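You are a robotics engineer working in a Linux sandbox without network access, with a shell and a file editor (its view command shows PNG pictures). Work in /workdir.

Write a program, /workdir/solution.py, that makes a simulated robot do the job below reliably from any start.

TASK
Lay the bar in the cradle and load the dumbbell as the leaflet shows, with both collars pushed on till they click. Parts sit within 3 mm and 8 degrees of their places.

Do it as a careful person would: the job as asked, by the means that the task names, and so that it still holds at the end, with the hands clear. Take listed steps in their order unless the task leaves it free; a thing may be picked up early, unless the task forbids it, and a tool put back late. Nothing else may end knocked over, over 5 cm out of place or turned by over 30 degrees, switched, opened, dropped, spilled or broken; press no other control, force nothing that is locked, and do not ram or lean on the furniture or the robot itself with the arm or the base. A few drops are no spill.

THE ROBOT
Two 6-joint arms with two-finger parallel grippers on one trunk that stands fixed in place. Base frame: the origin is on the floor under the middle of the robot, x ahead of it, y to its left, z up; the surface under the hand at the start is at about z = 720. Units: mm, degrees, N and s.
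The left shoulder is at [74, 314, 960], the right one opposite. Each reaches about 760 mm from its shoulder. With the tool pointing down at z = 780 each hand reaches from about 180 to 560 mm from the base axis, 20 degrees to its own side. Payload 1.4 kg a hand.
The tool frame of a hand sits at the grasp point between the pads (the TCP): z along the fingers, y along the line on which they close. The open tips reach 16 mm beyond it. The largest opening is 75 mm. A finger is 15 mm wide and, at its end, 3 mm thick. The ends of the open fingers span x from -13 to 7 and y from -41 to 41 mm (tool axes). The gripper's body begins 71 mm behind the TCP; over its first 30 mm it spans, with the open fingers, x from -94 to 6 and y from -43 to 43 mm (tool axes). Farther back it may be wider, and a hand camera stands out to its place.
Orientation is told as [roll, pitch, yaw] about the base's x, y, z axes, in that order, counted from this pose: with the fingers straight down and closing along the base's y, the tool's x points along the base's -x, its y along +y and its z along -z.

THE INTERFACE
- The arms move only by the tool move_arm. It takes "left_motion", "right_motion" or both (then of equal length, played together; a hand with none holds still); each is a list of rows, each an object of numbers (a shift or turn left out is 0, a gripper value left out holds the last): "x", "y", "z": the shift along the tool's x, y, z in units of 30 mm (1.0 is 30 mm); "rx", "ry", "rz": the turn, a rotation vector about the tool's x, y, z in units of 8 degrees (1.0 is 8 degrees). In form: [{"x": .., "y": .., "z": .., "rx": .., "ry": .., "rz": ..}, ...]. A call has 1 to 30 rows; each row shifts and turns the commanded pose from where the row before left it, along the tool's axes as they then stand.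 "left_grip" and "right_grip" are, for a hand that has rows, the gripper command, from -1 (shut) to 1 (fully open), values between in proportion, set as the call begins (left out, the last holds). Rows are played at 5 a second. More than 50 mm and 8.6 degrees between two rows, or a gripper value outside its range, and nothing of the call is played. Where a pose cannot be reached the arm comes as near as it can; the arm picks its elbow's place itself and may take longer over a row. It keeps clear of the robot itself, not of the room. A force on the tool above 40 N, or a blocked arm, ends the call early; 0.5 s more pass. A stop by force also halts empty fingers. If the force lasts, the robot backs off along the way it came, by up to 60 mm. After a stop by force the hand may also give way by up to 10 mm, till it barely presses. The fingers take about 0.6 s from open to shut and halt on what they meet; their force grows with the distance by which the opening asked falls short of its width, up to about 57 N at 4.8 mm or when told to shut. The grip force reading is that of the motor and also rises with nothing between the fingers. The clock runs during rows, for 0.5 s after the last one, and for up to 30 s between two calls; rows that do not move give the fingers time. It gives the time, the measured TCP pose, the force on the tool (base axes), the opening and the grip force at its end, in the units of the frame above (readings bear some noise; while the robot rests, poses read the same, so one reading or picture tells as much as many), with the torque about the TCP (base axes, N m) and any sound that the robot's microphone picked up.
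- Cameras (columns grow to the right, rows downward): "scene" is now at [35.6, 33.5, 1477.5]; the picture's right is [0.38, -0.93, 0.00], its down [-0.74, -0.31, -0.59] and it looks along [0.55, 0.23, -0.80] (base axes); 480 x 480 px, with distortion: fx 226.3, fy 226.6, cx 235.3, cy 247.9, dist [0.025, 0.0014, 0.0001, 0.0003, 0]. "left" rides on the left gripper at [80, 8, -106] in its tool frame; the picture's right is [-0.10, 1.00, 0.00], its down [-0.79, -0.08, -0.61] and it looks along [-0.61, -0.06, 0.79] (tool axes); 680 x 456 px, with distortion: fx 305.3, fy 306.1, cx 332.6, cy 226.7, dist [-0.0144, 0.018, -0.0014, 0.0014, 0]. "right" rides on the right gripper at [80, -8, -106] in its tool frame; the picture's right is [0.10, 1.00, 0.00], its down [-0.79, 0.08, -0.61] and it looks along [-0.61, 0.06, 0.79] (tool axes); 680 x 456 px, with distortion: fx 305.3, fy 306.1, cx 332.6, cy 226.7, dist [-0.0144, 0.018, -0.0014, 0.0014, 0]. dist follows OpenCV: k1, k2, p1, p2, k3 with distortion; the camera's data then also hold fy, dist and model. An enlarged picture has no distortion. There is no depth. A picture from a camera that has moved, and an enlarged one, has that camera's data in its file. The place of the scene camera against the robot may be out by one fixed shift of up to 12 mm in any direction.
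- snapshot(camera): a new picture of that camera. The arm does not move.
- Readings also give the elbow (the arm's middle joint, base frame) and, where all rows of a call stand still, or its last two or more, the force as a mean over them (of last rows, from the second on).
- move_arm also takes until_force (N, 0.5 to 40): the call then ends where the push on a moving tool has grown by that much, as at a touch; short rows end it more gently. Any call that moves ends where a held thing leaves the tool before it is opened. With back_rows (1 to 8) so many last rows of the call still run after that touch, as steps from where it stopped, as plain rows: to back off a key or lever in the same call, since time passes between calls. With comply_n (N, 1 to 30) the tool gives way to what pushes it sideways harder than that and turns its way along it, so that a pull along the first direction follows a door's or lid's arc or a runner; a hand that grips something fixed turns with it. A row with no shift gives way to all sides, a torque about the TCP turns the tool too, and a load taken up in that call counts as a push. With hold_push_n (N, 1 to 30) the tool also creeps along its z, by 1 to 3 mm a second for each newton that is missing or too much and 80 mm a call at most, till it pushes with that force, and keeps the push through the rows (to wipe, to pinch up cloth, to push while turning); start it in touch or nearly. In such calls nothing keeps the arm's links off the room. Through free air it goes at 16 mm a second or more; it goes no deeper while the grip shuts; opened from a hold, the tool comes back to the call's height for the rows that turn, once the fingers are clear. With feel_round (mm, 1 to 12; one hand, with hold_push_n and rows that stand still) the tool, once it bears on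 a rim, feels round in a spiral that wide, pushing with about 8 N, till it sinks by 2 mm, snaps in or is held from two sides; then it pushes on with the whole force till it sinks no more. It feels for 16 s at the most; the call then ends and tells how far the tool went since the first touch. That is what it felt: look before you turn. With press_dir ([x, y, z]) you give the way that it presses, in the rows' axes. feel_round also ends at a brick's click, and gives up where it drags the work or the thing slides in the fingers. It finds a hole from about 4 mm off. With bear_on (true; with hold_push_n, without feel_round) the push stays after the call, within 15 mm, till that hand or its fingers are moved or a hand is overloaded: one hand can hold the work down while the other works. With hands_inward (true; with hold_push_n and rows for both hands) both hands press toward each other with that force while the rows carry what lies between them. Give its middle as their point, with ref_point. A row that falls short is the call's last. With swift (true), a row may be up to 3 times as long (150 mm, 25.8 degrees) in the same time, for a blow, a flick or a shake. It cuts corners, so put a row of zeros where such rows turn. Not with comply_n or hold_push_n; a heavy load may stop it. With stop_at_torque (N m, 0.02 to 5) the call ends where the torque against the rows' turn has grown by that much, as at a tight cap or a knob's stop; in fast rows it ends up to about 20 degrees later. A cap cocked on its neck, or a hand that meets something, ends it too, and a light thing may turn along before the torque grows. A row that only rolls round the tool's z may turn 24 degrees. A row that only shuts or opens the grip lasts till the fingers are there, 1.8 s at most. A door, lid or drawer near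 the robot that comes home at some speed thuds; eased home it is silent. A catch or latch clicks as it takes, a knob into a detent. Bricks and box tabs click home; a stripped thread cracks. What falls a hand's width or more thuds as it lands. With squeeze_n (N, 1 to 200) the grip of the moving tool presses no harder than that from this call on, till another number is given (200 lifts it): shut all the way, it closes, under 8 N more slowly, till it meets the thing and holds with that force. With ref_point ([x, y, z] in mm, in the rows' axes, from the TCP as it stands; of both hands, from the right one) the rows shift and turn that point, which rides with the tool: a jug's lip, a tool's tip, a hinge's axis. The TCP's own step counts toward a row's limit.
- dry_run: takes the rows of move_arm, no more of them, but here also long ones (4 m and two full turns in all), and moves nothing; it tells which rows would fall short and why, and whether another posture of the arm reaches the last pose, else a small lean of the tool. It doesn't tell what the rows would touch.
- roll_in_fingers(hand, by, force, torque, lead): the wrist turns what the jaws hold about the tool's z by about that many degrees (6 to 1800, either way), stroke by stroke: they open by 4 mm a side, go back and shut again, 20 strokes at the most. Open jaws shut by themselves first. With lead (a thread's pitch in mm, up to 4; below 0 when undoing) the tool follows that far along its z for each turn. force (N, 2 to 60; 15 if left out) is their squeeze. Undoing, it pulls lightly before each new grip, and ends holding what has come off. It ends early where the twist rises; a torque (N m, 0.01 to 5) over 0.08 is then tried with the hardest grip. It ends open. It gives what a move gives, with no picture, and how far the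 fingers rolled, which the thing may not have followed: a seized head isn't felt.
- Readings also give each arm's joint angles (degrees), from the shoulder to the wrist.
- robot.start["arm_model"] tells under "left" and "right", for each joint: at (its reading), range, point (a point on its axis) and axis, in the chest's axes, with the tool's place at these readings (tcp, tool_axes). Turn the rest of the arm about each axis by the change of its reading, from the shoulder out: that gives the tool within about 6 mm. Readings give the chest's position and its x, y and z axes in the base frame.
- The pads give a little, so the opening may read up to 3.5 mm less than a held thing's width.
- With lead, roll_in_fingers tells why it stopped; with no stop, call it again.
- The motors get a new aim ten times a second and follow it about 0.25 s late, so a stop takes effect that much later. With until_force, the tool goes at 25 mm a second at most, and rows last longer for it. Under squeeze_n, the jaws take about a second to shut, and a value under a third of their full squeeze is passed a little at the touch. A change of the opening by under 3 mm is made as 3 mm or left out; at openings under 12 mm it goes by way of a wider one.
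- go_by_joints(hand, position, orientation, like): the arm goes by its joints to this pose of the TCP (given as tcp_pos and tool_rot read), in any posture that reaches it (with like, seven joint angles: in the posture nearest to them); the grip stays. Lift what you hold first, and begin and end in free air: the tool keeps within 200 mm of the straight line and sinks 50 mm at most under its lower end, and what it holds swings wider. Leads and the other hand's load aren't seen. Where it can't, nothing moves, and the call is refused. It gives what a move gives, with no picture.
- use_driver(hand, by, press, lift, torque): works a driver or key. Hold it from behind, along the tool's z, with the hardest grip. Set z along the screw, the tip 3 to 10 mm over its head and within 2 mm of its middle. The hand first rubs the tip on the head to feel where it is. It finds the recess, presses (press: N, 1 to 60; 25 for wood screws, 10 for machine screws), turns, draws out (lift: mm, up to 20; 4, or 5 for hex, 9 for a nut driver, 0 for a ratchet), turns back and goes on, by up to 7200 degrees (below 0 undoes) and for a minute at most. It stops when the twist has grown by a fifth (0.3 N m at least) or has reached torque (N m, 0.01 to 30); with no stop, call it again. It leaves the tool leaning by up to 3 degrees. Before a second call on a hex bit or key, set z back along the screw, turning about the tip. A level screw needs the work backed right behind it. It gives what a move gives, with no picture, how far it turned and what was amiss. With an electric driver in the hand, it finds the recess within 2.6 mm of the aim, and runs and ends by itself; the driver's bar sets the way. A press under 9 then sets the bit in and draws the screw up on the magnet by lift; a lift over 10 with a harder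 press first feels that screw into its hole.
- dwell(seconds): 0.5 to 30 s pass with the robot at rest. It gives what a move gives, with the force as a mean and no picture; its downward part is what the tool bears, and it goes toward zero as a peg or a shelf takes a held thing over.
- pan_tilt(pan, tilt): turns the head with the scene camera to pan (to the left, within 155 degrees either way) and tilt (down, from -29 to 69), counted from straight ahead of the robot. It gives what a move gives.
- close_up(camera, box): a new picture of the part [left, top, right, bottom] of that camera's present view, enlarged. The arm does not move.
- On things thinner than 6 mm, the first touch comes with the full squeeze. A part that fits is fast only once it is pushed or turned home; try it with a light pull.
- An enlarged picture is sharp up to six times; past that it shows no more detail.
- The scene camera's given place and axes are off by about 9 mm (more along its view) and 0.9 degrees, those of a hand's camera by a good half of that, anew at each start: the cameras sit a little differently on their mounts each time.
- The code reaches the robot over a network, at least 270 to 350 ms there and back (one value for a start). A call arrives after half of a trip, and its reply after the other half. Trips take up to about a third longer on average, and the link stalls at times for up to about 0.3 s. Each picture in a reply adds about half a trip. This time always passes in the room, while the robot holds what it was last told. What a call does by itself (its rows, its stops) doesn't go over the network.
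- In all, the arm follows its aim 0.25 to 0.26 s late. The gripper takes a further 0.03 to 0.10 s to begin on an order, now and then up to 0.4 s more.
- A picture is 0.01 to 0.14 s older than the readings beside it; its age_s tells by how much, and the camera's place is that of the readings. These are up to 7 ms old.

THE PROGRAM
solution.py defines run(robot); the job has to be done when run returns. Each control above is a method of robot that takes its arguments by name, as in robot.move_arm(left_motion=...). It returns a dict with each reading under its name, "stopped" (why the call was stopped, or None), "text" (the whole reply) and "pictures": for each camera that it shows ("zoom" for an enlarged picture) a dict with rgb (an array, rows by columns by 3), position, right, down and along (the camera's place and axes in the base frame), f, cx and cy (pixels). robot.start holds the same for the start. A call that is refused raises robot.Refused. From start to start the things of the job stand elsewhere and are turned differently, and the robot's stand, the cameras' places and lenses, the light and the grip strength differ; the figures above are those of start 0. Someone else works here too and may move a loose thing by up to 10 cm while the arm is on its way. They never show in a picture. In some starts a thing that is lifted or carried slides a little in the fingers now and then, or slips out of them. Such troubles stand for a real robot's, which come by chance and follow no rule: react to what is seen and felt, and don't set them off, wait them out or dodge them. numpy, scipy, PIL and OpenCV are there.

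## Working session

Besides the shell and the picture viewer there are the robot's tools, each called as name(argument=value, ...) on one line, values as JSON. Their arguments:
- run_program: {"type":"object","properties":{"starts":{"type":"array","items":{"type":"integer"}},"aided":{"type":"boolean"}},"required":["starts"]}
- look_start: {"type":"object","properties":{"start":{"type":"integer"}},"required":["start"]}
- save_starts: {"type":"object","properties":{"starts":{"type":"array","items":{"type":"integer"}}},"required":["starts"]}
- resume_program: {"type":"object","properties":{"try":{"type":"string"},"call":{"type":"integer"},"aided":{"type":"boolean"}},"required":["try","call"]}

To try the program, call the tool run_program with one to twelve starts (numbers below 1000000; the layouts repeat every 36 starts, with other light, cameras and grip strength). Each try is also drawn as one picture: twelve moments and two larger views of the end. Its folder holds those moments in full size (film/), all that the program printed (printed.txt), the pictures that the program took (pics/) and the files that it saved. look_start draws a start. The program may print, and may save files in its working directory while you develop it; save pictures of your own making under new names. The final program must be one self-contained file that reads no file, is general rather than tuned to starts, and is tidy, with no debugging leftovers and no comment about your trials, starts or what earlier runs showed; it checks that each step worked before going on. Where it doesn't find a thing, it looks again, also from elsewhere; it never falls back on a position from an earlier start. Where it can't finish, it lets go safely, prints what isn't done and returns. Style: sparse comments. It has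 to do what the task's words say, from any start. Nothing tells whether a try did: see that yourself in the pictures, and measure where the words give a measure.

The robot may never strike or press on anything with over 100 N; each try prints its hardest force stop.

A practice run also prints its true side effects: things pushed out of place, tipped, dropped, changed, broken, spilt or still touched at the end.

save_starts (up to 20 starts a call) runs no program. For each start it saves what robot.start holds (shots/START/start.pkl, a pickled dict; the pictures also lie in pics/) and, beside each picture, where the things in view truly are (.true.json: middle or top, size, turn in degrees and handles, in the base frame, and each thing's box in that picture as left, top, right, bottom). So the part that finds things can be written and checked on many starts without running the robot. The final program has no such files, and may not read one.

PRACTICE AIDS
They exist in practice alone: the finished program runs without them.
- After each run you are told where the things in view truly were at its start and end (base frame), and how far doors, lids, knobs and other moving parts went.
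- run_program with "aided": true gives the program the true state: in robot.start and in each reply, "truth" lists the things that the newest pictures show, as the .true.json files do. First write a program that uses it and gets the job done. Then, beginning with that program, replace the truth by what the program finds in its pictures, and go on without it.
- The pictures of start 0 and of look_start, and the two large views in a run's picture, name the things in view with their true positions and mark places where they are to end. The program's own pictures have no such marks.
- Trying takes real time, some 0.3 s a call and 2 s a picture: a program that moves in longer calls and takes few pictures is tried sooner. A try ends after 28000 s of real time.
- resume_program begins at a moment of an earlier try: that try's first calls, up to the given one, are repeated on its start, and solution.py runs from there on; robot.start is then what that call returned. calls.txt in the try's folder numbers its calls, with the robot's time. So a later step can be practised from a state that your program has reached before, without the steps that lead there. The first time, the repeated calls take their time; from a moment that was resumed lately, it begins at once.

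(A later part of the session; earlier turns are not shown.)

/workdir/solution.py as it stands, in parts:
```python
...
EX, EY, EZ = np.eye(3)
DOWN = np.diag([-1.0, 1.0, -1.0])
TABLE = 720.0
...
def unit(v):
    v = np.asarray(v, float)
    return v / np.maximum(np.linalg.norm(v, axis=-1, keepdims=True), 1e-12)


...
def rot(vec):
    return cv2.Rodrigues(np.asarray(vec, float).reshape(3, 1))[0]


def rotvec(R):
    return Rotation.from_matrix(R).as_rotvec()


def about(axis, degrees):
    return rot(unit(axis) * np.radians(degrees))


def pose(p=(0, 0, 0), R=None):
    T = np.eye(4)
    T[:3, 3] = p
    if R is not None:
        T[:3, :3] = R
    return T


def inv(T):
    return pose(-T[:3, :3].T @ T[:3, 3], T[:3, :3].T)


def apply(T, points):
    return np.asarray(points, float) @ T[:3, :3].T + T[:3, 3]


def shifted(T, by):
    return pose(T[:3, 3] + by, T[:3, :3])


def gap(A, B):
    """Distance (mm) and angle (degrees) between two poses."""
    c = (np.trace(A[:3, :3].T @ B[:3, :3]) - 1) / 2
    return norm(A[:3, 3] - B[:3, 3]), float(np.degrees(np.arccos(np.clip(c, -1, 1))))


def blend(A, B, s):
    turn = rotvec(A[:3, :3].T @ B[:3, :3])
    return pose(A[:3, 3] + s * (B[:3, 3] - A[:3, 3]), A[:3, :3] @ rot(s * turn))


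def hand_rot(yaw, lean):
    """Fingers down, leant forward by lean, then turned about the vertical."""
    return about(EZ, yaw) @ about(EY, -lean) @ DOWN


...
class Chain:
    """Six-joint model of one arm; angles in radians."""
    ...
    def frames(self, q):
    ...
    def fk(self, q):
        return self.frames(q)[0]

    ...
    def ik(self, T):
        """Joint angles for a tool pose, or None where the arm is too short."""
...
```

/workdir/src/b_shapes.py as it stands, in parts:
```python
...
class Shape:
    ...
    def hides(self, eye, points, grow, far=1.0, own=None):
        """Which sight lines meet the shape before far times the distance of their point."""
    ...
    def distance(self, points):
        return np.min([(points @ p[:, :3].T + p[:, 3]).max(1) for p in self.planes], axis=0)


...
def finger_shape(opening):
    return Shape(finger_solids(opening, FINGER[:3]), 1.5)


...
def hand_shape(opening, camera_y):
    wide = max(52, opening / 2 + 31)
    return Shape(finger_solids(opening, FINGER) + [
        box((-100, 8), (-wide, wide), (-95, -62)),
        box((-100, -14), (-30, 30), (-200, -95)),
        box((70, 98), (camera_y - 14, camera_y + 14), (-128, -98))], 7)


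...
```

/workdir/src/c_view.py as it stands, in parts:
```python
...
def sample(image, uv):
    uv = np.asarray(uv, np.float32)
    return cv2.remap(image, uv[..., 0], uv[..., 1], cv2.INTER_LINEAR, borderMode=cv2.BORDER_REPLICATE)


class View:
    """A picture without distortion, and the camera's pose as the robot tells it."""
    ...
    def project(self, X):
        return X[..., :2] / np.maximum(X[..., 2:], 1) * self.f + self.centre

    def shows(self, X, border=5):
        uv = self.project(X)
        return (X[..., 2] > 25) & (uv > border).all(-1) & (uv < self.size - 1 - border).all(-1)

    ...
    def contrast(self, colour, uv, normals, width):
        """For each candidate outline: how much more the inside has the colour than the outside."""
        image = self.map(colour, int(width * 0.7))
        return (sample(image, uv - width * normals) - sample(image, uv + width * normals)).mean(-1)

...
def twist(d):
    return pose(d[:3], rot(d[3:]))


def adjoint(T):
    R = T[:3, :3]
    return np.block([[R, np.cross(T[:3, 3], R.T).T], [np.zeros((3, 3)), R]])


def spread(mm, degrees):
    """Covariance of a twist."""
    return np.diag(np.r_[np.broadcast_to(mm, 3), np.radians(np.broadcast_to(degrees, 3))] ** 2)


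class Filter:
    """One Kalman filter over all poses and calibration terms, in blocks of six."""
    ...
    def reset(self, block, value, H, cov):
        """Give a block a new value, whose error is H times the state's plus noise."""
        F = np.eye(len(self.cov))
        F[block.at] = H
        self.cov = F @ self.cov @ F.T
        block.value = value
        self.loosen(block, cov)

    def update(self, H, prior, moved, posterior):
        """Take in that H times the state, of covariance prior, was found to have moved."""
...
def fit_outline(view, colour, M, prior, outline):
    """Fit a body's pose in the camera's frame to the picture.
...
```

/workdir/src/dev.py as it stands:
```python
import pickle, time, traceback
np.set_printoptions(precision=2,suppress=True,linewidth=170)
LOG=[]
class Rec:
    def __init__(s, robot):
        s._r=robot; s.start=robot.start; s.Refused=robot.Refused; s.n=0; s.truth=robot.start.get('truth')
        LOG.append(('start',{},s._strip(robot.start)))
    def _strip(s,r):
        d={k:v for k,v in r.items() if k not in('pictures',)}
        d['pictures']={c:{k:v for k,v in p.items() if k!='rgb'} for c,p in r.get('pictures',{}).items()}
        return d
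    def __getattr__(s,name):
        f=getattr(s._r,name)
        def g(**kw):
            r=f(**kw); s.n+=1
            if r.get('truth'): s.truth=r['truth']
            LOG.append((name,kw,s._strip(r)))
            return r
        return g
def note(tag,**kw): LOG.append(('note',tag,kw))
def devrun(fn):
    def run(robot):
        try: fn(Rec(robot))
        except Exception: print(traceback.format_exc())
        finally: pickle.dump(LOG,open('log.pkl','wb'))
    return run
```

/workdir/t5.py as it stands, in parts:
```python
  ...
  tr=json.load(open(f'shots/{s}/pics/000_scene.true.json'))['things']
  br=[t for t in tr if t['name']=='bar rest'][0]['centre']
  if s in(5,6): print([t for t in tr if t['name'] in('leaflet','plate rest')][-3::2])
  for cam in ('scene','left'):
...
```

```bash
cd /workdir; cat > src/d_arm.py <<'E'


# ---------------------------------------------------------------- arms

STIFFNESS = np.array([80.0, 80, 80, 20, 20, 20]) * 1000
FRICTION = np.radians([0.33, 1.15, 0.9, 0.7, 0.6, 0.45])
OPEN = 75.0


class Trouble(Exception):
    """A step did not work."""


class Arm:
    """One arm: its readings, its calibration and a controller for its soft, sticky joints."""

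    def __init__(self, robot, side, filt):
        self.robot, self.side, self.filter = robot, side, filt
        self.sign = 1 if side == "left" else -1
        self.chain = Chain(robot.start, side)
        self.command = self.chain.tool
        self.camera_told = inv(self.chain.tool) @ View(side, robot.start["pictures"][side]).told
        self.held, self.bears, self.push = None, 0.0, np.zeros(3)
        self.way = np.zeros(6)
        self.lead = {1: FRICTION.copy(), -1: -FRICTION}
        self.lost_command = False
        self.heard = ""
        self.read(robot.start)
        centre = adjoint(pose([350, 100 * self.sign, 850]))
        self.base = filt.add(np.eye(4), centre @ spread(14, 0.4) @ centre.T)
        self.offsets = filt.add(np.zeros(6), np.diag(np.radians([0.8, 1.2, 1.2, 2.5, 2.5, 2.5]) ** 2))
        self.flex = filt.add(np.zeros(6), np.diag(np.radians([0.05, 0.1, 0.1, 0.5, 0.6, 0.6]) ** 2))
        self.drift = filt.add(np.eye(4), spread(0.8, 0.2))
        self.mount = filt.add(np.eye(4), spread([3, 3, 6], 0.3))
        self.seen_at = self.chain.tool
        middle = pose([380, 150 * self.sign, 830], DOWN)
        H = (adjoint(inv(middle)) @ self.rates(self.chain.ik(middle)))[:3]
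        prior = H @ filt.cov @ H.T
        filt.update(H, prior, np.zeros(3), np.linalg.inv(np.linalg.inv(prior) + np.eye(3) / 8 ** 2))

    def read(self, reply):
        turn = Rotation.from_euler("xyz", reply[self.side + "_tool_rot"], degrees=True).as_matrix()
        q = self.chain.ik(pose(reply[self.side + "_tcp_pos"], turn @ DOWN))
        self.q = np.radians(reply[self.side + "_joint angles"])[[0, 1, 3, 4, 5, 6]] if q is None else q
        self.opening = round(max(reply[self.side + "_opening"], 0.0), 1)

    def torques(self, q):
        """Joint torques (N mm) from the arm's own weight, and from its load and its push."""
        tool, points, axes = self.chain.frames(q)
        own = np.zeros(6)
        for at, weight, joints in ((points[1:3].mean(0), 14, 2), (points[2:4].mean(0), 10, 3),
                                   (points[3:5].mean(0), 4.5, 4), (apply(tool, [-44, 0, -108]), 11, 6)):
            own[:joints] -= weight * np.cross(axes, at - points)[:joints, 2]
        at = apply(tool, self.held.block.value[:3, 3]) if self.held else tool[:3, 3]
        return own, np.cross(axes, at - points) @ (-self.bears * EZ - self.push)

    def true_joints(self, q):
        return q + self.offsets.value + self.flex.value * sum(self.torques(q)) / 1000

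    def pose_at(self, q):
        return self.base.value @ self.chain.fk(self.true_joints(q)) @ self.drift.value

    @property
    def T(self):
        return self.pose_at(self.q)

    @property
    def camera(self):
        return self.T @ self.camera_told @ self.mount.value

    def rates(self, q=None):
        """The hand's twist in the base frame for a change of the filter's state."""
        q = self.q if q is None else q
        _, points, axes = self.chain.frames(self.true_joints(q))
        screws = adjoint(self.base.value) @ np.c_[np.cross(points, axes), axes].T
        return self.filter.rows((self.base, adjoint(self.base.value)), (self.offsets, screws),
                                (self.flex, screws * sum(self.torques(q)) / 1000),
                                (self.drift, adjoint(self.pose_at(q))))

    def sync(self, view):
        """Take the joints from a picture's data, and let the local error age with the way gone."""
        told = view.told @ inv(self.camera_told)
        q = self.chain.ik(told)
        self.q = self.q if q is None else q
        mm, degrees = gap(told, self.seen_at)
        keep = np.exp(-(4 + mm + 3 * degrees) / 300)
        self.filter.reset(self.drift, blend(np.eye(4), self.drift.value, keep),
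                          self.filter.rows((self.drift, keep * np.eye(6))), (1 - keep ** 2) * spread(0.8, 0.2))
        self.seen_at = told

    def solver(self):
        """A quick inverse of pose_at, good enough for planning."""
        before, after, shift = inv(self.base.value), inv(self.drift.value), self.true_joints(self.q) - self.q

        def solve(T):
            q = self.chain.ik(before @ T @ after)
            return None if q is None else q - shift
        return solve

    def joints_for(self, T):
        true = self.chain.ik(inv(self.base.value) @ T @ inv(self.drift.value))
        if true is None:
            raise Trouble(f"the {self.side} arm cannot reach {T[:3, 3].round()}")
        q = true
        for _ in range(2):
            q = q + true - self.true_joints(q)
        return q

    def play(self, commands, opening=None, **options):
        """Send commanded poses, one a row. Gives the reason of an early stop, if any."""
        poses = [self.command]
        for T in commands:
            mm, degrees = gap(poses[-1], T)
            n = int(max(mm / 48, degrees / 8.2)) + 1
            poses += [blend(poses[-1], T, (k + 1) / n) for k in range(n)]
        if opening is not None:
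            options[self.side + "_grip"] = float(np.clip(2 * opening / OPEN - 1, -1, 1))
        for first in range(0, len(poses) - 1, 30):
            part = poses[first:first + 31]
            steps = [inv(A) @ B for A, B in zip(part, part[1:])]
            rows = [dict(zip(("x", "y", "z", "rx", "ry", "rz"),
                             np.r_[D[:3, 3] / 30, np.degrees(rotvec(D[:3, :3])) / 8].tolist())) for D in steps]
            reply = self.robot.move_arm(**{self.side + "_motion": rows}, **options)
            self.read(reply)
            self.heard += reply["text"].lower()
            self.command = part[-1]
            if reply["stopped"]:
                self.command, self.lost_command = self.chain.fk(self.q), True
                self.way[:] = 0
                return reply["stopped"]
        return None

    def aim(self, q):
        """The joint command that brings the arm to q against its load and its friction."""
        lead = np.where(self.way > 0, self.lead[1], self.lead[-1])
        middle = (self.lead[1] + self.lead[-1]) / 2
        aim = q - self.torques(q)[1] / STIFFNESS + middle + abs(self.way) * (lead - middle)
        low = self.chain.range[:, 0] + np.radians([0.5, 0.5, 17, 0.5, 0.5, 0.5])
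        return np.clip(aim, low, self.chain.range[:, 1] - np.radians(0.5))

    def follow(self, path, opening=None, learn=True, rest=2):
        """Move through joint angles, one set a row."""
        start, at, commands = self.q, self.q.copy(), []
        slack = np.radians([0.03, 0.03, 0.04, 0.06, 0.08, 0.15])
        run = np.zeros(6)
        for q in path:
            moves = abs(q - at) > slack
            way = np.where(moves, np.sign(q - at), self.way)
            run = np.where(way == self.way, run, 0) + moves * abs(q - at)
            self.way, at = way, np.where(moves, q, at)
            aim = self.aim(at)
            commands.append(self.chain.fk(aim))
        stopped = self.play(commands + commands[-1:] * rest, opening)
        if stopped:
            raise Trouble(f"the {self.side} arm stopped: {stopped}")
        if learn:
            lead = aim - self.q + self.torques(self.q)[1] / STIFFNESS
            for s, known in self.lead.items():
                slid = (self.way == s) & ((run > 0) | (s * (self.q - start) > slack))
                known[slid] = np.clip(lead, s * FRICTION - 0.05, s * FRICTION + 0.05)[slid]

    def line(self, T, step=20.0, start=None):
        """Joint angles along the straight way to a pose."""
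        start = self.T if start is None else start
        mm, degrees = gap(start, T)
        n = int(max(mm / step, degrees / min(6, step / 2))) + 1
        return [self.joints_for(blend(start, T, (k + 1) / n)) for k in range(n)]

    def slide(self, T, step=20.0, **options):
        self.follow(self.line(T, step), **options)

    def settle(self, T, within=0.6, tries=5):
        """Correct the pose until the held thing, or else the fingertips, are there."""
        point = pose(self.held.block.value[:3, 3] if self.held else [0, 0, TIP / 2])
        for _ in range(tries):
            mm, degrees = gap(self.T @ point, T @ point)
            if mm < within and degrees < within:
                return True
            self.slide(T, 12)
        return gap(self.T @ point, T @ point)[0] < 2 * within

    def grip(self, opening, rows=4, **options):
        self.play([self.command] * rows, opening, **options)

    def regain_command(self):
        """After a stop the commanded pose is unknown; set it anew, in free air."""
        if self.lost_command:
            T = self.chain.fk(self.q)
            turn = Rotation.from_matrix(T[:3, :3] @ DOWN).as_euler("xyz", degrees=True)
            try:
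                reply = self.robot.go_by_joints(hand=self.side, position=T[:3, 3].tolist(), orientation=turn.tolist(),
                                                like=np.insert(np.degrees(self.q), 2, 0).tolist())
            except self.robot.Refused:
                return
            self.read(reply)
            self.command, self.lost_command = T, False
            self.lead = {1: FRICTION.copy(), -1: -FRICTION}

    def shape(self, opening=None):
        return hand_shape(round(self.opening if opening is None else opening), 8 * self.sign)
E
cat > src/e_world.py <<'E'


# ---------------------------------------------------------------- the things on the table

class Thing:
    def __init__(self, filt, name, kind):
        self.filter, self.name, self.kind = filt, name, kind
        self.block = filt.add(np.eye(4), spread(1, 1))
        self.holder, self.known, self.in_slot, self.end = None, False, False, None

    @property
    def T(self):
        return self.holder.T @ self.block.value if self.holder else self.block.value

    @property
    def centre(self):
        return self.T[:3, 3]

    @property
    def axis(self):
        return self.T[:3, 1]

    def rates(self):
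        H = self.filter.rows((self.block, adjoint(self.T)))
        return H + self.holder.rates() if self.holder else H

    def put(self, T, cov, on=None):
        """Believe the thing to be at T, within cov of the thing it is on or else of the room."""
        H = adjoint(inv(T)) @ on.rates() if on else self.filter.rows()
        self.filter.reset(self.block, T, H, cov)
        self.holder, self.known = None, True

    def pass_to(self, holder, cov):
        T = self.T
        H = adjoint(inv(T)) @ (self.rates() - (holder.rates() if holder else 0))
        self.filter.reset(self.block, inv(holder.T) @ T if holder else T, H, cov)
        self.holder = holder

    def loosen(self, mm, degrees):
        self.filter.loosen(self.block, spread(mm, degrees))


def ways_to_lie(kind, fallen):
    """Height, rotation and covariance of the poses in which a thing may be found."""
    if kind is BAR:
        return [(24, about(EZ, a), spread([30, 30, 5], [3, 0.1, 8])) for a in range(0, 180, 4)]
    if kind is LEAFLET:
        return [(0, about(EZ, a), spread([30, 30, 2], [1, 1, 8])) for a in range(-42, 43, 3)]
    if not kind.radius:
        return [(0, about(EZ, a), spread([30, 30, 0.1], [0.05, 0.05, 10])) for a in range(-90, 90, 6)]
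    if not fallen:
        return [(kind.slot_height, about(EZ, a), spread([30, 30, 0.5], [0.7, 0.1, 15])) for a in range(-90, 90, 10)]
    ways = [(kind.half + 2, about(EX, 90), spread([30, 3, 30], [6, 0.1, 6]))]
    for tilt in (0, 30, 60):
        height = kind.radius * np.cos(np.radians(tilt)) + kind.half * np.sin(np.radians(tilt)) + 5
        ways += [(height, about(EZ, a) @ about(EX, tilt), spread(12, [12, 0.1, 12]))
                 for a in range(0, 360 if tilt else 180, 10 + tilt // 3)]
    return ways


class World:
    """What is known of the things and the cameras."""

    def __init__(self, robot):
        self.robot, self.filter = robot, Filter()
        self.arms = {side: Arm(robot, side, self.filter) for side in ("left", "right")}
        self.head = self.filter.add(np.eye(4), spread([8, 8, 13], 0.8))
        self.whole = {camera: View(camera, p) for camera, p in robot.start["pictures"].items()}
        self.table = {}
        self.cradle, self.bar = self.new("cradle", CRADLE), self.new("bar", BAR)
        self.parts = {kind: [self.new(name, kind) for _ in range(2)]
                      for name, kind in (("blue plate", BLUE), ("yellow plate", YELLOW), ("collar", COLLAR))}
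        self.leaflets = [self.new("leaflet", LEAFLET) for _ in range(2)]
        self.rests = [self.new("plate rest", PLATE_REST) for _ in range(2)] + [self.new("bar rest", BAR_REST)]
        self.marks = [self.cradle, *sum(self.parts.values(), []), self.bar]

    def new(self, name, kind):
        return Thing(self.filter, name, kind)

    @property
    def things(self):
        return [t for t in self.marks + self.rests + self.leaflets if t.known]

    def eye(self, view):
        arm = self.arms.get(view.camera)
        return arm.camera if arm else view.told @ self.head.value

    def eye_rates(self, view):
        arm = self.arms.get(view.camera)
        H = self.filter.rows((arm.mount if arm else self.head, adjoint(self.eye(view))))
        return H + arm.rates() if arm else H

    def take(self, camera, points=None):
        """A new picture, enlarged round the given points if there are any."""
        if points is None:
            view = self.whole[camera] = View(camera, self.robot.snapshot(camera=camera)["pictures"][camera])
        else:
            whole = self.whole[camera]
            uv = whole.project(apply(inv(self.eye(whole)), points)).clip(0, whole.size)
            size = whole.size * np.clip((np.ptp(uv, axis=0) / whole.size).max() + 0.05, 1 / 6, 1)
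            corner = ((uv.min(0) + uv.max(0) - size) / 2).clip(0, whole.size - size)
            reply = self.robot.close_up(camera=camera, box=np.r_[corner, corner + size].round().astype(int).tolist())
            view = View(camera, reply["pictures"]["zoom"])
        return self.adopt(view)

    def adopt(self, view):
        """Bring the arm's state up to the picture and find the table's colour in it."""
        if view.camera in self.arms:
            self.arms[view.camera].sync(view)
        grid = box(np.arange(260, 680, 9), np.arange(-260, 480, 9), [TABLE])
        eye = self.eye(view)
        grid = grid[view.shows(apply(inv(eye), grid))]
        grid = grid[~self.hidden(eye[:3, 3], grid, self.screens())]
        view.table = self.table.get(view.camera, np.array([-0.32, 0.07, 4.9]))
        if len(grid) > 40:
            colours = sample(view.chroma, view.project(apply(inv(eye), grid))[None])[0]
            for tolerance in (0.1 if view.camera in self.table else 0.22, 0.1):
                near = (abs(colours - view.table) < [tolerance, 0.07, 1.0]).all(1)
                if near.sum() > 30:
                    view.table = self.table[view.camera] = np.median(colours[near], axis=0)
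        return view

    def screens(self, but=None):
        """What may hide a thing's outline: bodies before it, and those of its colour behind it."""
        found = [(arm.shape(), inv(arm.T), 0.5 if but and but.holder is arm else 2.5, 1.0)
                 for arm in self.arms.values()]
        return found + [(t.kind.shape, inv(t.T), 0.8, 3.0 if but and t.kind is but.kind else 1.0)
                        for t in self.things if t is not but]

    @staticmethod
    def hidden(eye, points, screens):
        hidden = np.zeros(len(points), bool)
        for shape, into, grow, far in screens:
            hidden |= shape.hides(apply(into, eye), apply(into, points), grow, far)
        return hidden

    def outliner(self, view, thing):
        """Gives the visible outline of a thing for its pose in the camera's frame."""
        eye, screens = self.eye(view), self.screens(thing)
        floor = TABLE + (thing.kind.slot_height * 0.55 if thing.in_slot else -50)

        def outline(M):
            points, normals = thing.kind.shape.outline(inv(M)[:3, 3])
            X = apply(M, points)
            keep = view.shows(X) & (apply(eye, X)[:, 2] > floor)
            keep[keep] = ~self.hidden(eye[:3, 3], apply(eye, X[keep]), screens)
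            return points[keep], normals[keep]
        return outline

    def measure(self, view, colour, T, rates, outline, least):
        """Fit one body to a picture and take the result in. Gives its support, or None if not in view."""
        H = adjoint(inv(T)) @ (rates - self.eye_rates(view))
        prior = H @ self.filter.cov @ H.T + spread(0.12, 0.08)
        found = fit_outline(view, colour, inv(self.eye(view)) @ T, prior, outline)
        if found is None:
            return None
        moved, posterior, support = found
        if moved @ np.linalg.solve(prior, moved) > 60:
            return 0.0
        if support >= least:
            self.filter.update(H, prior, moved, posterior)
        return support

    def observe(self, view, thing, least=0.55):
        support = self.measure(view, thing.kind.colour, thing.T, thing.rates(), self.outliner(view, thing), least)
        return None if support is None else bool(support >= least)

    def observe_fingers(self, view):
        arm = self.arms[view.camera]

        def outline(M):
            points, normals = finger_shape(arm.opening).outline(inv(M)[:3, 3])
            keep = (points[:, 2] > -40) & view.shows(apply(M, points))
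            return points[keep], normals[keep]
        return (self.measure(view, "finger", arm.T, arm.rates(), outline, 0.75) or 0) >= 0.75

    def look(self, camera, first=(), points=None):
        """Take a picture and fit all that it shows. Gives for each thing True, False or None (not in view)."""
        view = self.take(camera, points)
        order = [*first, *(t for t in self.marks if t not in first)]
        return {t: self.observe(view, t) if t.known else None for t in order}

    def search(self, view, thing, area, fallen=False):
        """Seek a thing anywhere in an area (x and y limits) of the table."""
        kind, eye = thing.kind, self.eye(view)
        thing.known, thing.holder, thing.in_slot = False, None, bool(kind.slot_height) and not fallen
        into, outline = inv(eye), self.outliner(view, thing)
        rivals = [t for t in self.things if t.kind.colour == kind.colour or t.kind is LEAFLET]
        middle = kind.shape.points.mean(0)
        shifts = box(*[np.arange(-42, 42, 4)] * 2, [0])
        tries = []
        for cell in box(*(np.arange(low + 42, high + 42, 84) for low, high in area), [TABLE]):
            for height, R, cov in ways_to_lie(kind, fallen):
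                T = pose(cell + height * EZ, R)
                X = apply(into, apply(T, middle) + shifts)
                scale = view.f / max(X[:, 2].mean(), 100)
                near = sample(view.map(kind.colour, int(8 * scale) * 2), view.project(X)[None])[0] > 0.2
                near &= view.shows(X)
                if not near.any():
                    continue
                points, normals = kind.shape.outline(apply(inv(T), eye[:3, 3]))
                skip = len(points) // 80 + 1
                uv = view.project(apply(into, apply(T, points[::skip]) + shifts[near, None]))
                merit = view.contrast(kind.colour, uv, unit((normals[::skip] @ (into @ T)[:3, :3].T)[:, :2]), 4 * scale)
                for rival in rivals:
                    merit -= rival.kind.shape.distance(apply(inv(rival.T), apply(T, middle) + shifts[near])) < 6
                tries.append((merit.max(), shifted(T, shifts[near][merit.argmax()]), cov))
        best = (0.0, None, None)
        for _, T, cov in sorted(tries, key=lambda t: -t[0])[:10]:
            found = fit_outline(view, kind.colour, into @ T, cov * 0.03 + spread(2, 0.3), outline)
            if found:
                T = T @ twist(found[0])
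                points, normals = outline(into @ T)
                share = len(points) / len(kind.shape.outline(apply(inv(T), eye[:3, 3]))[0])
                if share > 0.3:
                    merit = view.contrast(kind.colour, view.project(apply(into @ T, points))[None],
                                          unit((normals @ (into @ T)[:3, :3].T)[:, :2]), 2.5)[0]
                    best = max(best, (merit * found[2] * min(1, share + 0.4), T, cov), key=lambda b: b[0])
        thing.merit = best[0]
        if best[0] < (0.08 if kind.colour in ("paper", "wood") else 0.25):
            return False
        _, T, cov = best
        if not fallen and kind is not BAR:
            height, ray = ways_to_lie(kind, False)[0][0], T[:3, 3] - eye[:3, 3]
            T = pose(T[:3, 3] + ray * (TABLE + height - T[2, 3]) / ray[2], rot(EZ * np.arctan2(T[1, 0], T[0, 0])))
        thing.put(T, cov)
        if thing in self.marks:
            # Tie the find to this camera, so that the next fit starts from close by.
            H = adjoint(inv(T)) @ (thing.rates() - self.eye_rates(view))
            prior = H @ self.filter.cov @ H.T
            turn = adjoint(pose(R=(into @ T)[:3, :3].T))
            seen = np.linalg.inv(turn @ spread([2.5, 2.5, 30], 6) @ turn.T)
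            self.filter.update(H, prior, np.zeros(6), np.linalg.inv(np.linalg.inv(prior) + seen))
        return True
E
cat > exp.py <<'E'
def main(robot):
    w=World(robot)
    for arm in w.arms.values():
        q1=arm.joints_for(pose([170,540*arm.sign,1000],hand_rot(50*arm.sign,0))); n=int(abs(q1-arm.q).max()/0.1)+1
        arm.follow([arm.q+(q1-arm.q)*(k+1)/n for k in range(n)])
    robot.pan_tilt(pan=10,tilt=56); w.take('scene')
    w.take('scene',box([260,800],[-340,620],[720]))
run=devrun(main)
E
cat > build.sh <<'E'
#!/bin/bash
cd /workdir; cat src/[a-h]_*.py src/dev.py ${1:-exp.py} > solution.py; python3 -c "import solution"
E
chmod +x build.sh; ./build.sh
```

```text
(no output)
```

run_program(starts=[2,8,12,24,28,33])

```text
start 2: the program ran to its end; ended at 8 s after 5 calls; force stops 0; side effects: none; picture: runs/009_start2/film.png
truly, at the start (base frame, mm): dumbbell bar middle [564.0, 184.0, 746.0], turned 171.0 degrees; blue weight plate middle [481.0, 387.0, 778.0], turned -4.0 degrees; yellow weight plate middle [494.0, 19.0, 767.0], turned 165.0 degrees; blue weight plate middle [477.0, 327.0, 778.0], turned -4.0 degrees; yellow weight plate middle [479.0, -39.0, 767.0], turned 165.0 degrees; red collar middle [487.0, 446.0, 752.0], turned -4.0 degrees; red collar middle [459.0, -96.0, 752.0], turned -15.0 degrees; white rope tray middle [474.0, -395.0, 745.0], turned -90.0 degrees; plate rest middle [485.0, 386.0, 735.0], turned -94.0 degrees; blue wound rope middle [435.0, -606.0, 736.0], turned -2.0 degrees; bar rest middle [449.0, 190.0, 737.0], turned -90.0 degrees; orange wound rope middle [551.0, -250.0, 736.0], turned -92.0 degrees
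truly, at the end (base frame, mm): dumbbell bar middle [564.0, 184.0, 746.0], turned 171.0 degrees; blue weight plate middle [481.0, 387.0, 778.0], turned -4.0 degrees; yellow weight plate middle [494.0, 19.0, 767.0], turned 165.0 degrees; blue weight plate middle [477.0, 327.0, 778.0], turned -4.0 degrees; yellow weight plate middle [479.0, -39.0, 767.0], turned 165.0 degrees; red collar middle [487.0, 446.0, 752.0], turned -4.0 degrees; red collar middle [459.0, -96.0, 752.0], turned -15.0 degrees; blue wound rope middle [435.0, -606.0, 736.0], turned -2.0 degrees; white rope tray middle [474.0, -395.0, 745.0], turned -90.0 degrees; plate rest middle [485.0, 386.0, 735.0], turned -94.0 degrees; green wound rope middle [432.0, -797.0, 736.0], turned 177.0 degrees

start 8: the program ran to its end; ended at 10 s after 5 calls; force stops 0; side effects: none; picture: runs/009_start8/film.png
truly, at the start (base frame, mm): dumbbell bar middle [459.0, 294.0, 741.0], turned 45.0 degrees; blue weight plate middle [462.0, 513.0, 778.0], turned -17.0 degrees; yellow weight plate middle [417.0, 92.0, 767.0], turned -152.0 degrees; blue weight plate middle [445.0, 456.0, 778.0], turned -17.0 degrees; yellow weight plate middle [446.0, 39.0, 767.0], turned -152.0 degrees; red collar middle [481.0, 570.0, 752.0], turned -17.0 degrees; red collar middle [469.0, -16.0, 752.0], turned 28.0 degrees; bar rest middle [349.0, 240.0, 737.0], turned -90.0 degrees; white rope tray middle [375.0, -345.0, 745.0], turned -90.0 degrees; blue wound rope middle [335.0, -556.0, 736.0], turned -2.0 degrees; orange wound rope middle [452.0, -200.0, 736.0], turned -92.0 degrees; plate rest middle [443.0, 37.0, 732.0], turned -62.0 degrees; white rope tray middle [570.0, -345.0, 745.0],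 turned -90.0 degrees; plate rest middle [466.0, 512.0, 735.0], turned -107.0 degrees; green wound rope middle [333.0, -747.0, 736.0], turned 177.0 degrees
truly, at the end (base frame, mm): dumbbell bar middle [459.0, 294.0, 741.0], turned 45.0 degrees; blue weight plate middle [462.0, 513.0, 778.0], turned -17.0 degrees; yellow weight plate middle [417.0, 92.0, 767.0], turned -152.0 degrees; blue weight plate middle [445.0, 456.0, 778.0], turned -17.0 degrees; yellow weight plate middle [446.0, 39.0, 767.0], turned -152.0 degrees; red collar middle [481.0, 570.0, 752.0], turned -17.0 degrees; red collar middle [469.0, -16.0, 752.0], turned 28.0 degrees; blue wound rope middle [335.0, -556.0, 736.0], turned -2.0 degrees; green wound rope middle [333.0, -747.0, 736.0], turned 177.0 degrees; white rope tray middle [375.0, -345.0, 745.0], turned -90.0 degrees; plate rest middle [466.0, 512.0, 735.0], turned -107.0 degrees; bar rest middle [349.0, 240.0, 737.0], turned -90.0 degrees

start 12: the program ran to its end; ended at 10 s after 5 calls; force stops 0; side effects: none; picture: runs/009_start12/film.png
truly, at the start (base frame, mm): dumbbell bar middle [452.0, 124.0, 746.0], turned -7.0 degrees; blue weight plate middle [429.0, 381.0, 778.0], turned -36.0 degrees; yellow weight plate middle [506.0, -25.0, 767.0], turned 149.0 degrees; blue weight plate middle [394.0, 333.0, 778.0], turned -36.0 degrees; yellow weight plate middle [475.0, -77.0, 767.0], turned 149.0 degrees; red collar middle [466.0, 429.0, 752.0], turned -36.0 degrees; red collar middle [439.0, -125.0, 752.0], turned -31.0 degrees; plate rest middle [433.0, 379.0, 735.0], turned -126.0 degrees; plate rest middle [472.0, -75.0, 732.0], turned -121.0 degrees; orange wound rope middle [501.0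, -300.0, 736.0], turned -92.0 degrees; bar rest middle [387.0, 138.0, 737.0], turned -89.0 degrees; white rope tray middle [424.0, -445.0, 745.0], turned -90.0 degrees
truly, at the end (base frame, mm): dumbbell bar middle [452.0, 124.0, 746.0], turned -7.0 degrees; blue weight plate middle [429.0, 381.0, 778.0], turned -36.0 degrees; yellow weight plate middle [506.0, -25.0, 767.0], turned 149.0 degrees; blue weight plate middle [394.0, 333.0, 778.0], turned -36.0 degrees; yellow weight plate middle [475.0, -77.0, 767.0], turned 149.0 degrees; red collar middle [466.0, 429.0, 752.0], turned -36.0 degrees; red collar middle [439.0, -125.0, 752.0], turned -31.0 degrees; blue wound rope middle [385.0, -656.0, 736.0], turned -2.0 degrees; white rope tray middle [424.0, -445.0, 745.0], turned -90.0 degrees; plate rest middle [433.0, 379.0, 735.0], turned -126.0 degrees

start 24: the program ran to its end; ended at 11 s after 5 calls; force stops 0; side effects: none; picture: runs/009_start24/film.png
truly, at the start (base frame, mm): dumbbell bar middle [480.0, 191.0, 745.0], turned -168.0 degrees; blue weight plate middle [528.0, 402.0, 778.0], turned -12.0 degrees; yellow weight plate middle [490.0, -44.0, 767.0], turned 169.0 degrees; blue weight plate middle [516.0, 344.0, 778.0], turned -12.0 degrees; yellow weight plate middle [478.0, -103.0, 767.0], turned 169.0 degrees; red collar middle [542.0, 461.0, 752.0], turned -12.0 degrees; red collar middle [461.0, -161.0, 752.0], turned -11.0 degrees; plate rest middle [475.0, -102.0, 732.0], turned -101.0 degrees; plate rest middle [533.0, 402.0, 735.0], turned -102.0 degrees; orange wound rope middle [551.0, -300.0, 736.0], turned -92.0 degrees; bar rest middle [437.0, 182.0, 737.0], turned -114.0 degrees
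truly, at the end (base frame, mm): dumbbell bar middle [480.0, 191.0, 745.0], turned -168.0 degrees; blue weight plate middle [528.0, 402.0, 778.0], turned -12.0 degrees; yellow weight plate middle [490.0, -44.0, 767.0], turned 169.0 degrees; blue weight plate middle [516.0, 344.0, 778.0], turned -12.0 degrees; yellow weight plate middle [478.0, -103.0, 767.0], turned 169.0 degrees; red collar middle [542.0, 461.0, 752.0], turned -12.0 degrees; red collar middle [461.0, -161.0, 752.0], turned -11.0 degrees; blue wound rope middle [435.0, -656.0, 736.0], turned -2.0 degrees; white rope tray middle [474.0, -445.0, 745.0], turned -90.0 degrees

start 28: the program ran to its end; ended at 10 s after 5 calls; force stops 0; side effects: none; picture: runs/009_start28/film.png
truly, at the start (base frame, mm): dumbbell bar middle [435.0, 173.0, 749.0], turned 179.0 degrees; blue weight plate middle [361.0, 442.0, 778.0], turned -26.0 degrees; yellow weight plate middle [399.0, -15.0, 767.0], turned -163.0 degrees; blue weight plate middle [335.0, 388.0, 778.0], turned -26.0 degrees; yellow weight plate middle [417.0, -73.0, 767.0], turned -163.0 degrees; red collar middle [390.0, 495.0, 752.0], turned -26.0 degrees; red collar middle [429.0, -132.0, 752.0], turned 17.0 degrees; plate rest middle [365.0, 440.0, 735.0], turned -116.0 degrees; white rope tray middle [375.0, -395.0, 745.0], turned -90.0 degrees; blue wound rope middle [335.0, -606.0, 736.0], turned -2.0 degrees; orange wound rope middle [452.0, -250.0, 736.0], turned -92.0 degrees; bar rest middle [349.0, 190.0, 737.0], turned -90.0 degrees; white rope tray middle [570.0, -395.0, 745.0], turned -90.0 degrees; green wound rope middle [333.0, -797.0, 736.0], turned 177.0 degrees
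truly, at the end (base frame, mm): dumbbell bar middle [435.0, 173.0, 749.0], turned 179.0 degrees; blue weight plate middle [361.0, 442.0, 778.0], turned -26.0 degrees; yellow weight plate middle [399.0, -15.0, 767.0], turned -163.0 degrees; blue weight plate middle [335.0, 388.0, 778.0], turned -26.0 degrees; yellow weight plate middle [417.0, -73.0, 767.0], turned -163.0 degrees; red collar middle [390.0, 495.0, 752.0], turned -26.0 degrees; red collar middle [429.0, -132.0, 752.0], turned 17.0 degrees; blue wound rope middle [335.0, -606.0, 736.0], turned -2.0 degrees; plate rest middle [365.0, 440.0, 735.0], turned -116.0 degrees; white rope tray middle [375.0, -395.0, 745.0], turned -90.0 degrees; green wound rope middle [333.0, -797.0, 736.0], turned 177.0 degrees

start 33: the program ran to its end; ended at 11 s after 5 calls; force stops 0; side effects: none; picture: runs/009_start33/film.png
truly, at the start (base frame, mm): dumbbell bar middle [426.0, 235.0, 752.0], turned -108.0 degrees; blue weight plate middle [479.0, 512.0, 778.0], turned -13.0 degrees; yellow weight plate middle [412.0, 20.0, 767.0], turned 165.0 degrees; blue weight plate middle [465.0, 453.0, 778.0], turned -13.0 degrees; yellow weight plate middle [397.0, -38.0, 767.0], turned 165.0 degrees; red collar middle [494.0, 570.0, 752.0], turned -13.0 degrees; red collar middle [376.0, -94.0, 752.0], turned -15.0 degrees; plate rest middle [394.0, -37.0, 732.0], turned -105.0 degrees; orange wound rope middle [501.0, -200.0, 736.0], turned -92.0 degrees; plate rest middle [483.0, 511.0, 735.0], turned -103.0 degrees; white rope tray middle [424.0, -345.0, 745.0], turned -90.0 degrees; bar rest middle [426.0, 235.0, 737.0], turned -108.0 degrees
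truly, at the end (base frame, mm): dumbbell bar middle [426.0, 235.0, 752.0], turned -108.0 degrees; blue weight plate middle [479.0, 512.0, 778.0], turned -13.0 degrees; yellow weight plate middle [412.0, 20.0, 767.0], turned 165.0 degrees; blue weight plate middle [465.0, 453.0, 778.0], turned -13.0 degrees; yellow weight plate middle [397.0, -38.0, 767.0], turned 165.0 degrees; red collar middle [494.0, 570.0, 752.0], turned -13.0 degrees; red collar middle [376.0, -94.0, 752.0], turned -15.0 degrees; blue wound rope middle [385.0, -556.0, 736.0], turned -2.0 degrees; green wound rope middle [382.0, -747.0, 736.0], turned 177.0 degrees; white rope tray middle [424.0, -345.0, 745.0], turned -90.0 degrees; plate rest middle [483.0, 511.0, 735.0], turned -103.0 degrees
```

```bash
cd /workdir; ls runs
```

```text
002_start1
004_start0
005_start0
006_start10
007_start10
008_start10
009_start12
009_start2
009_start24
009_start28
009_start33
009_start8
```

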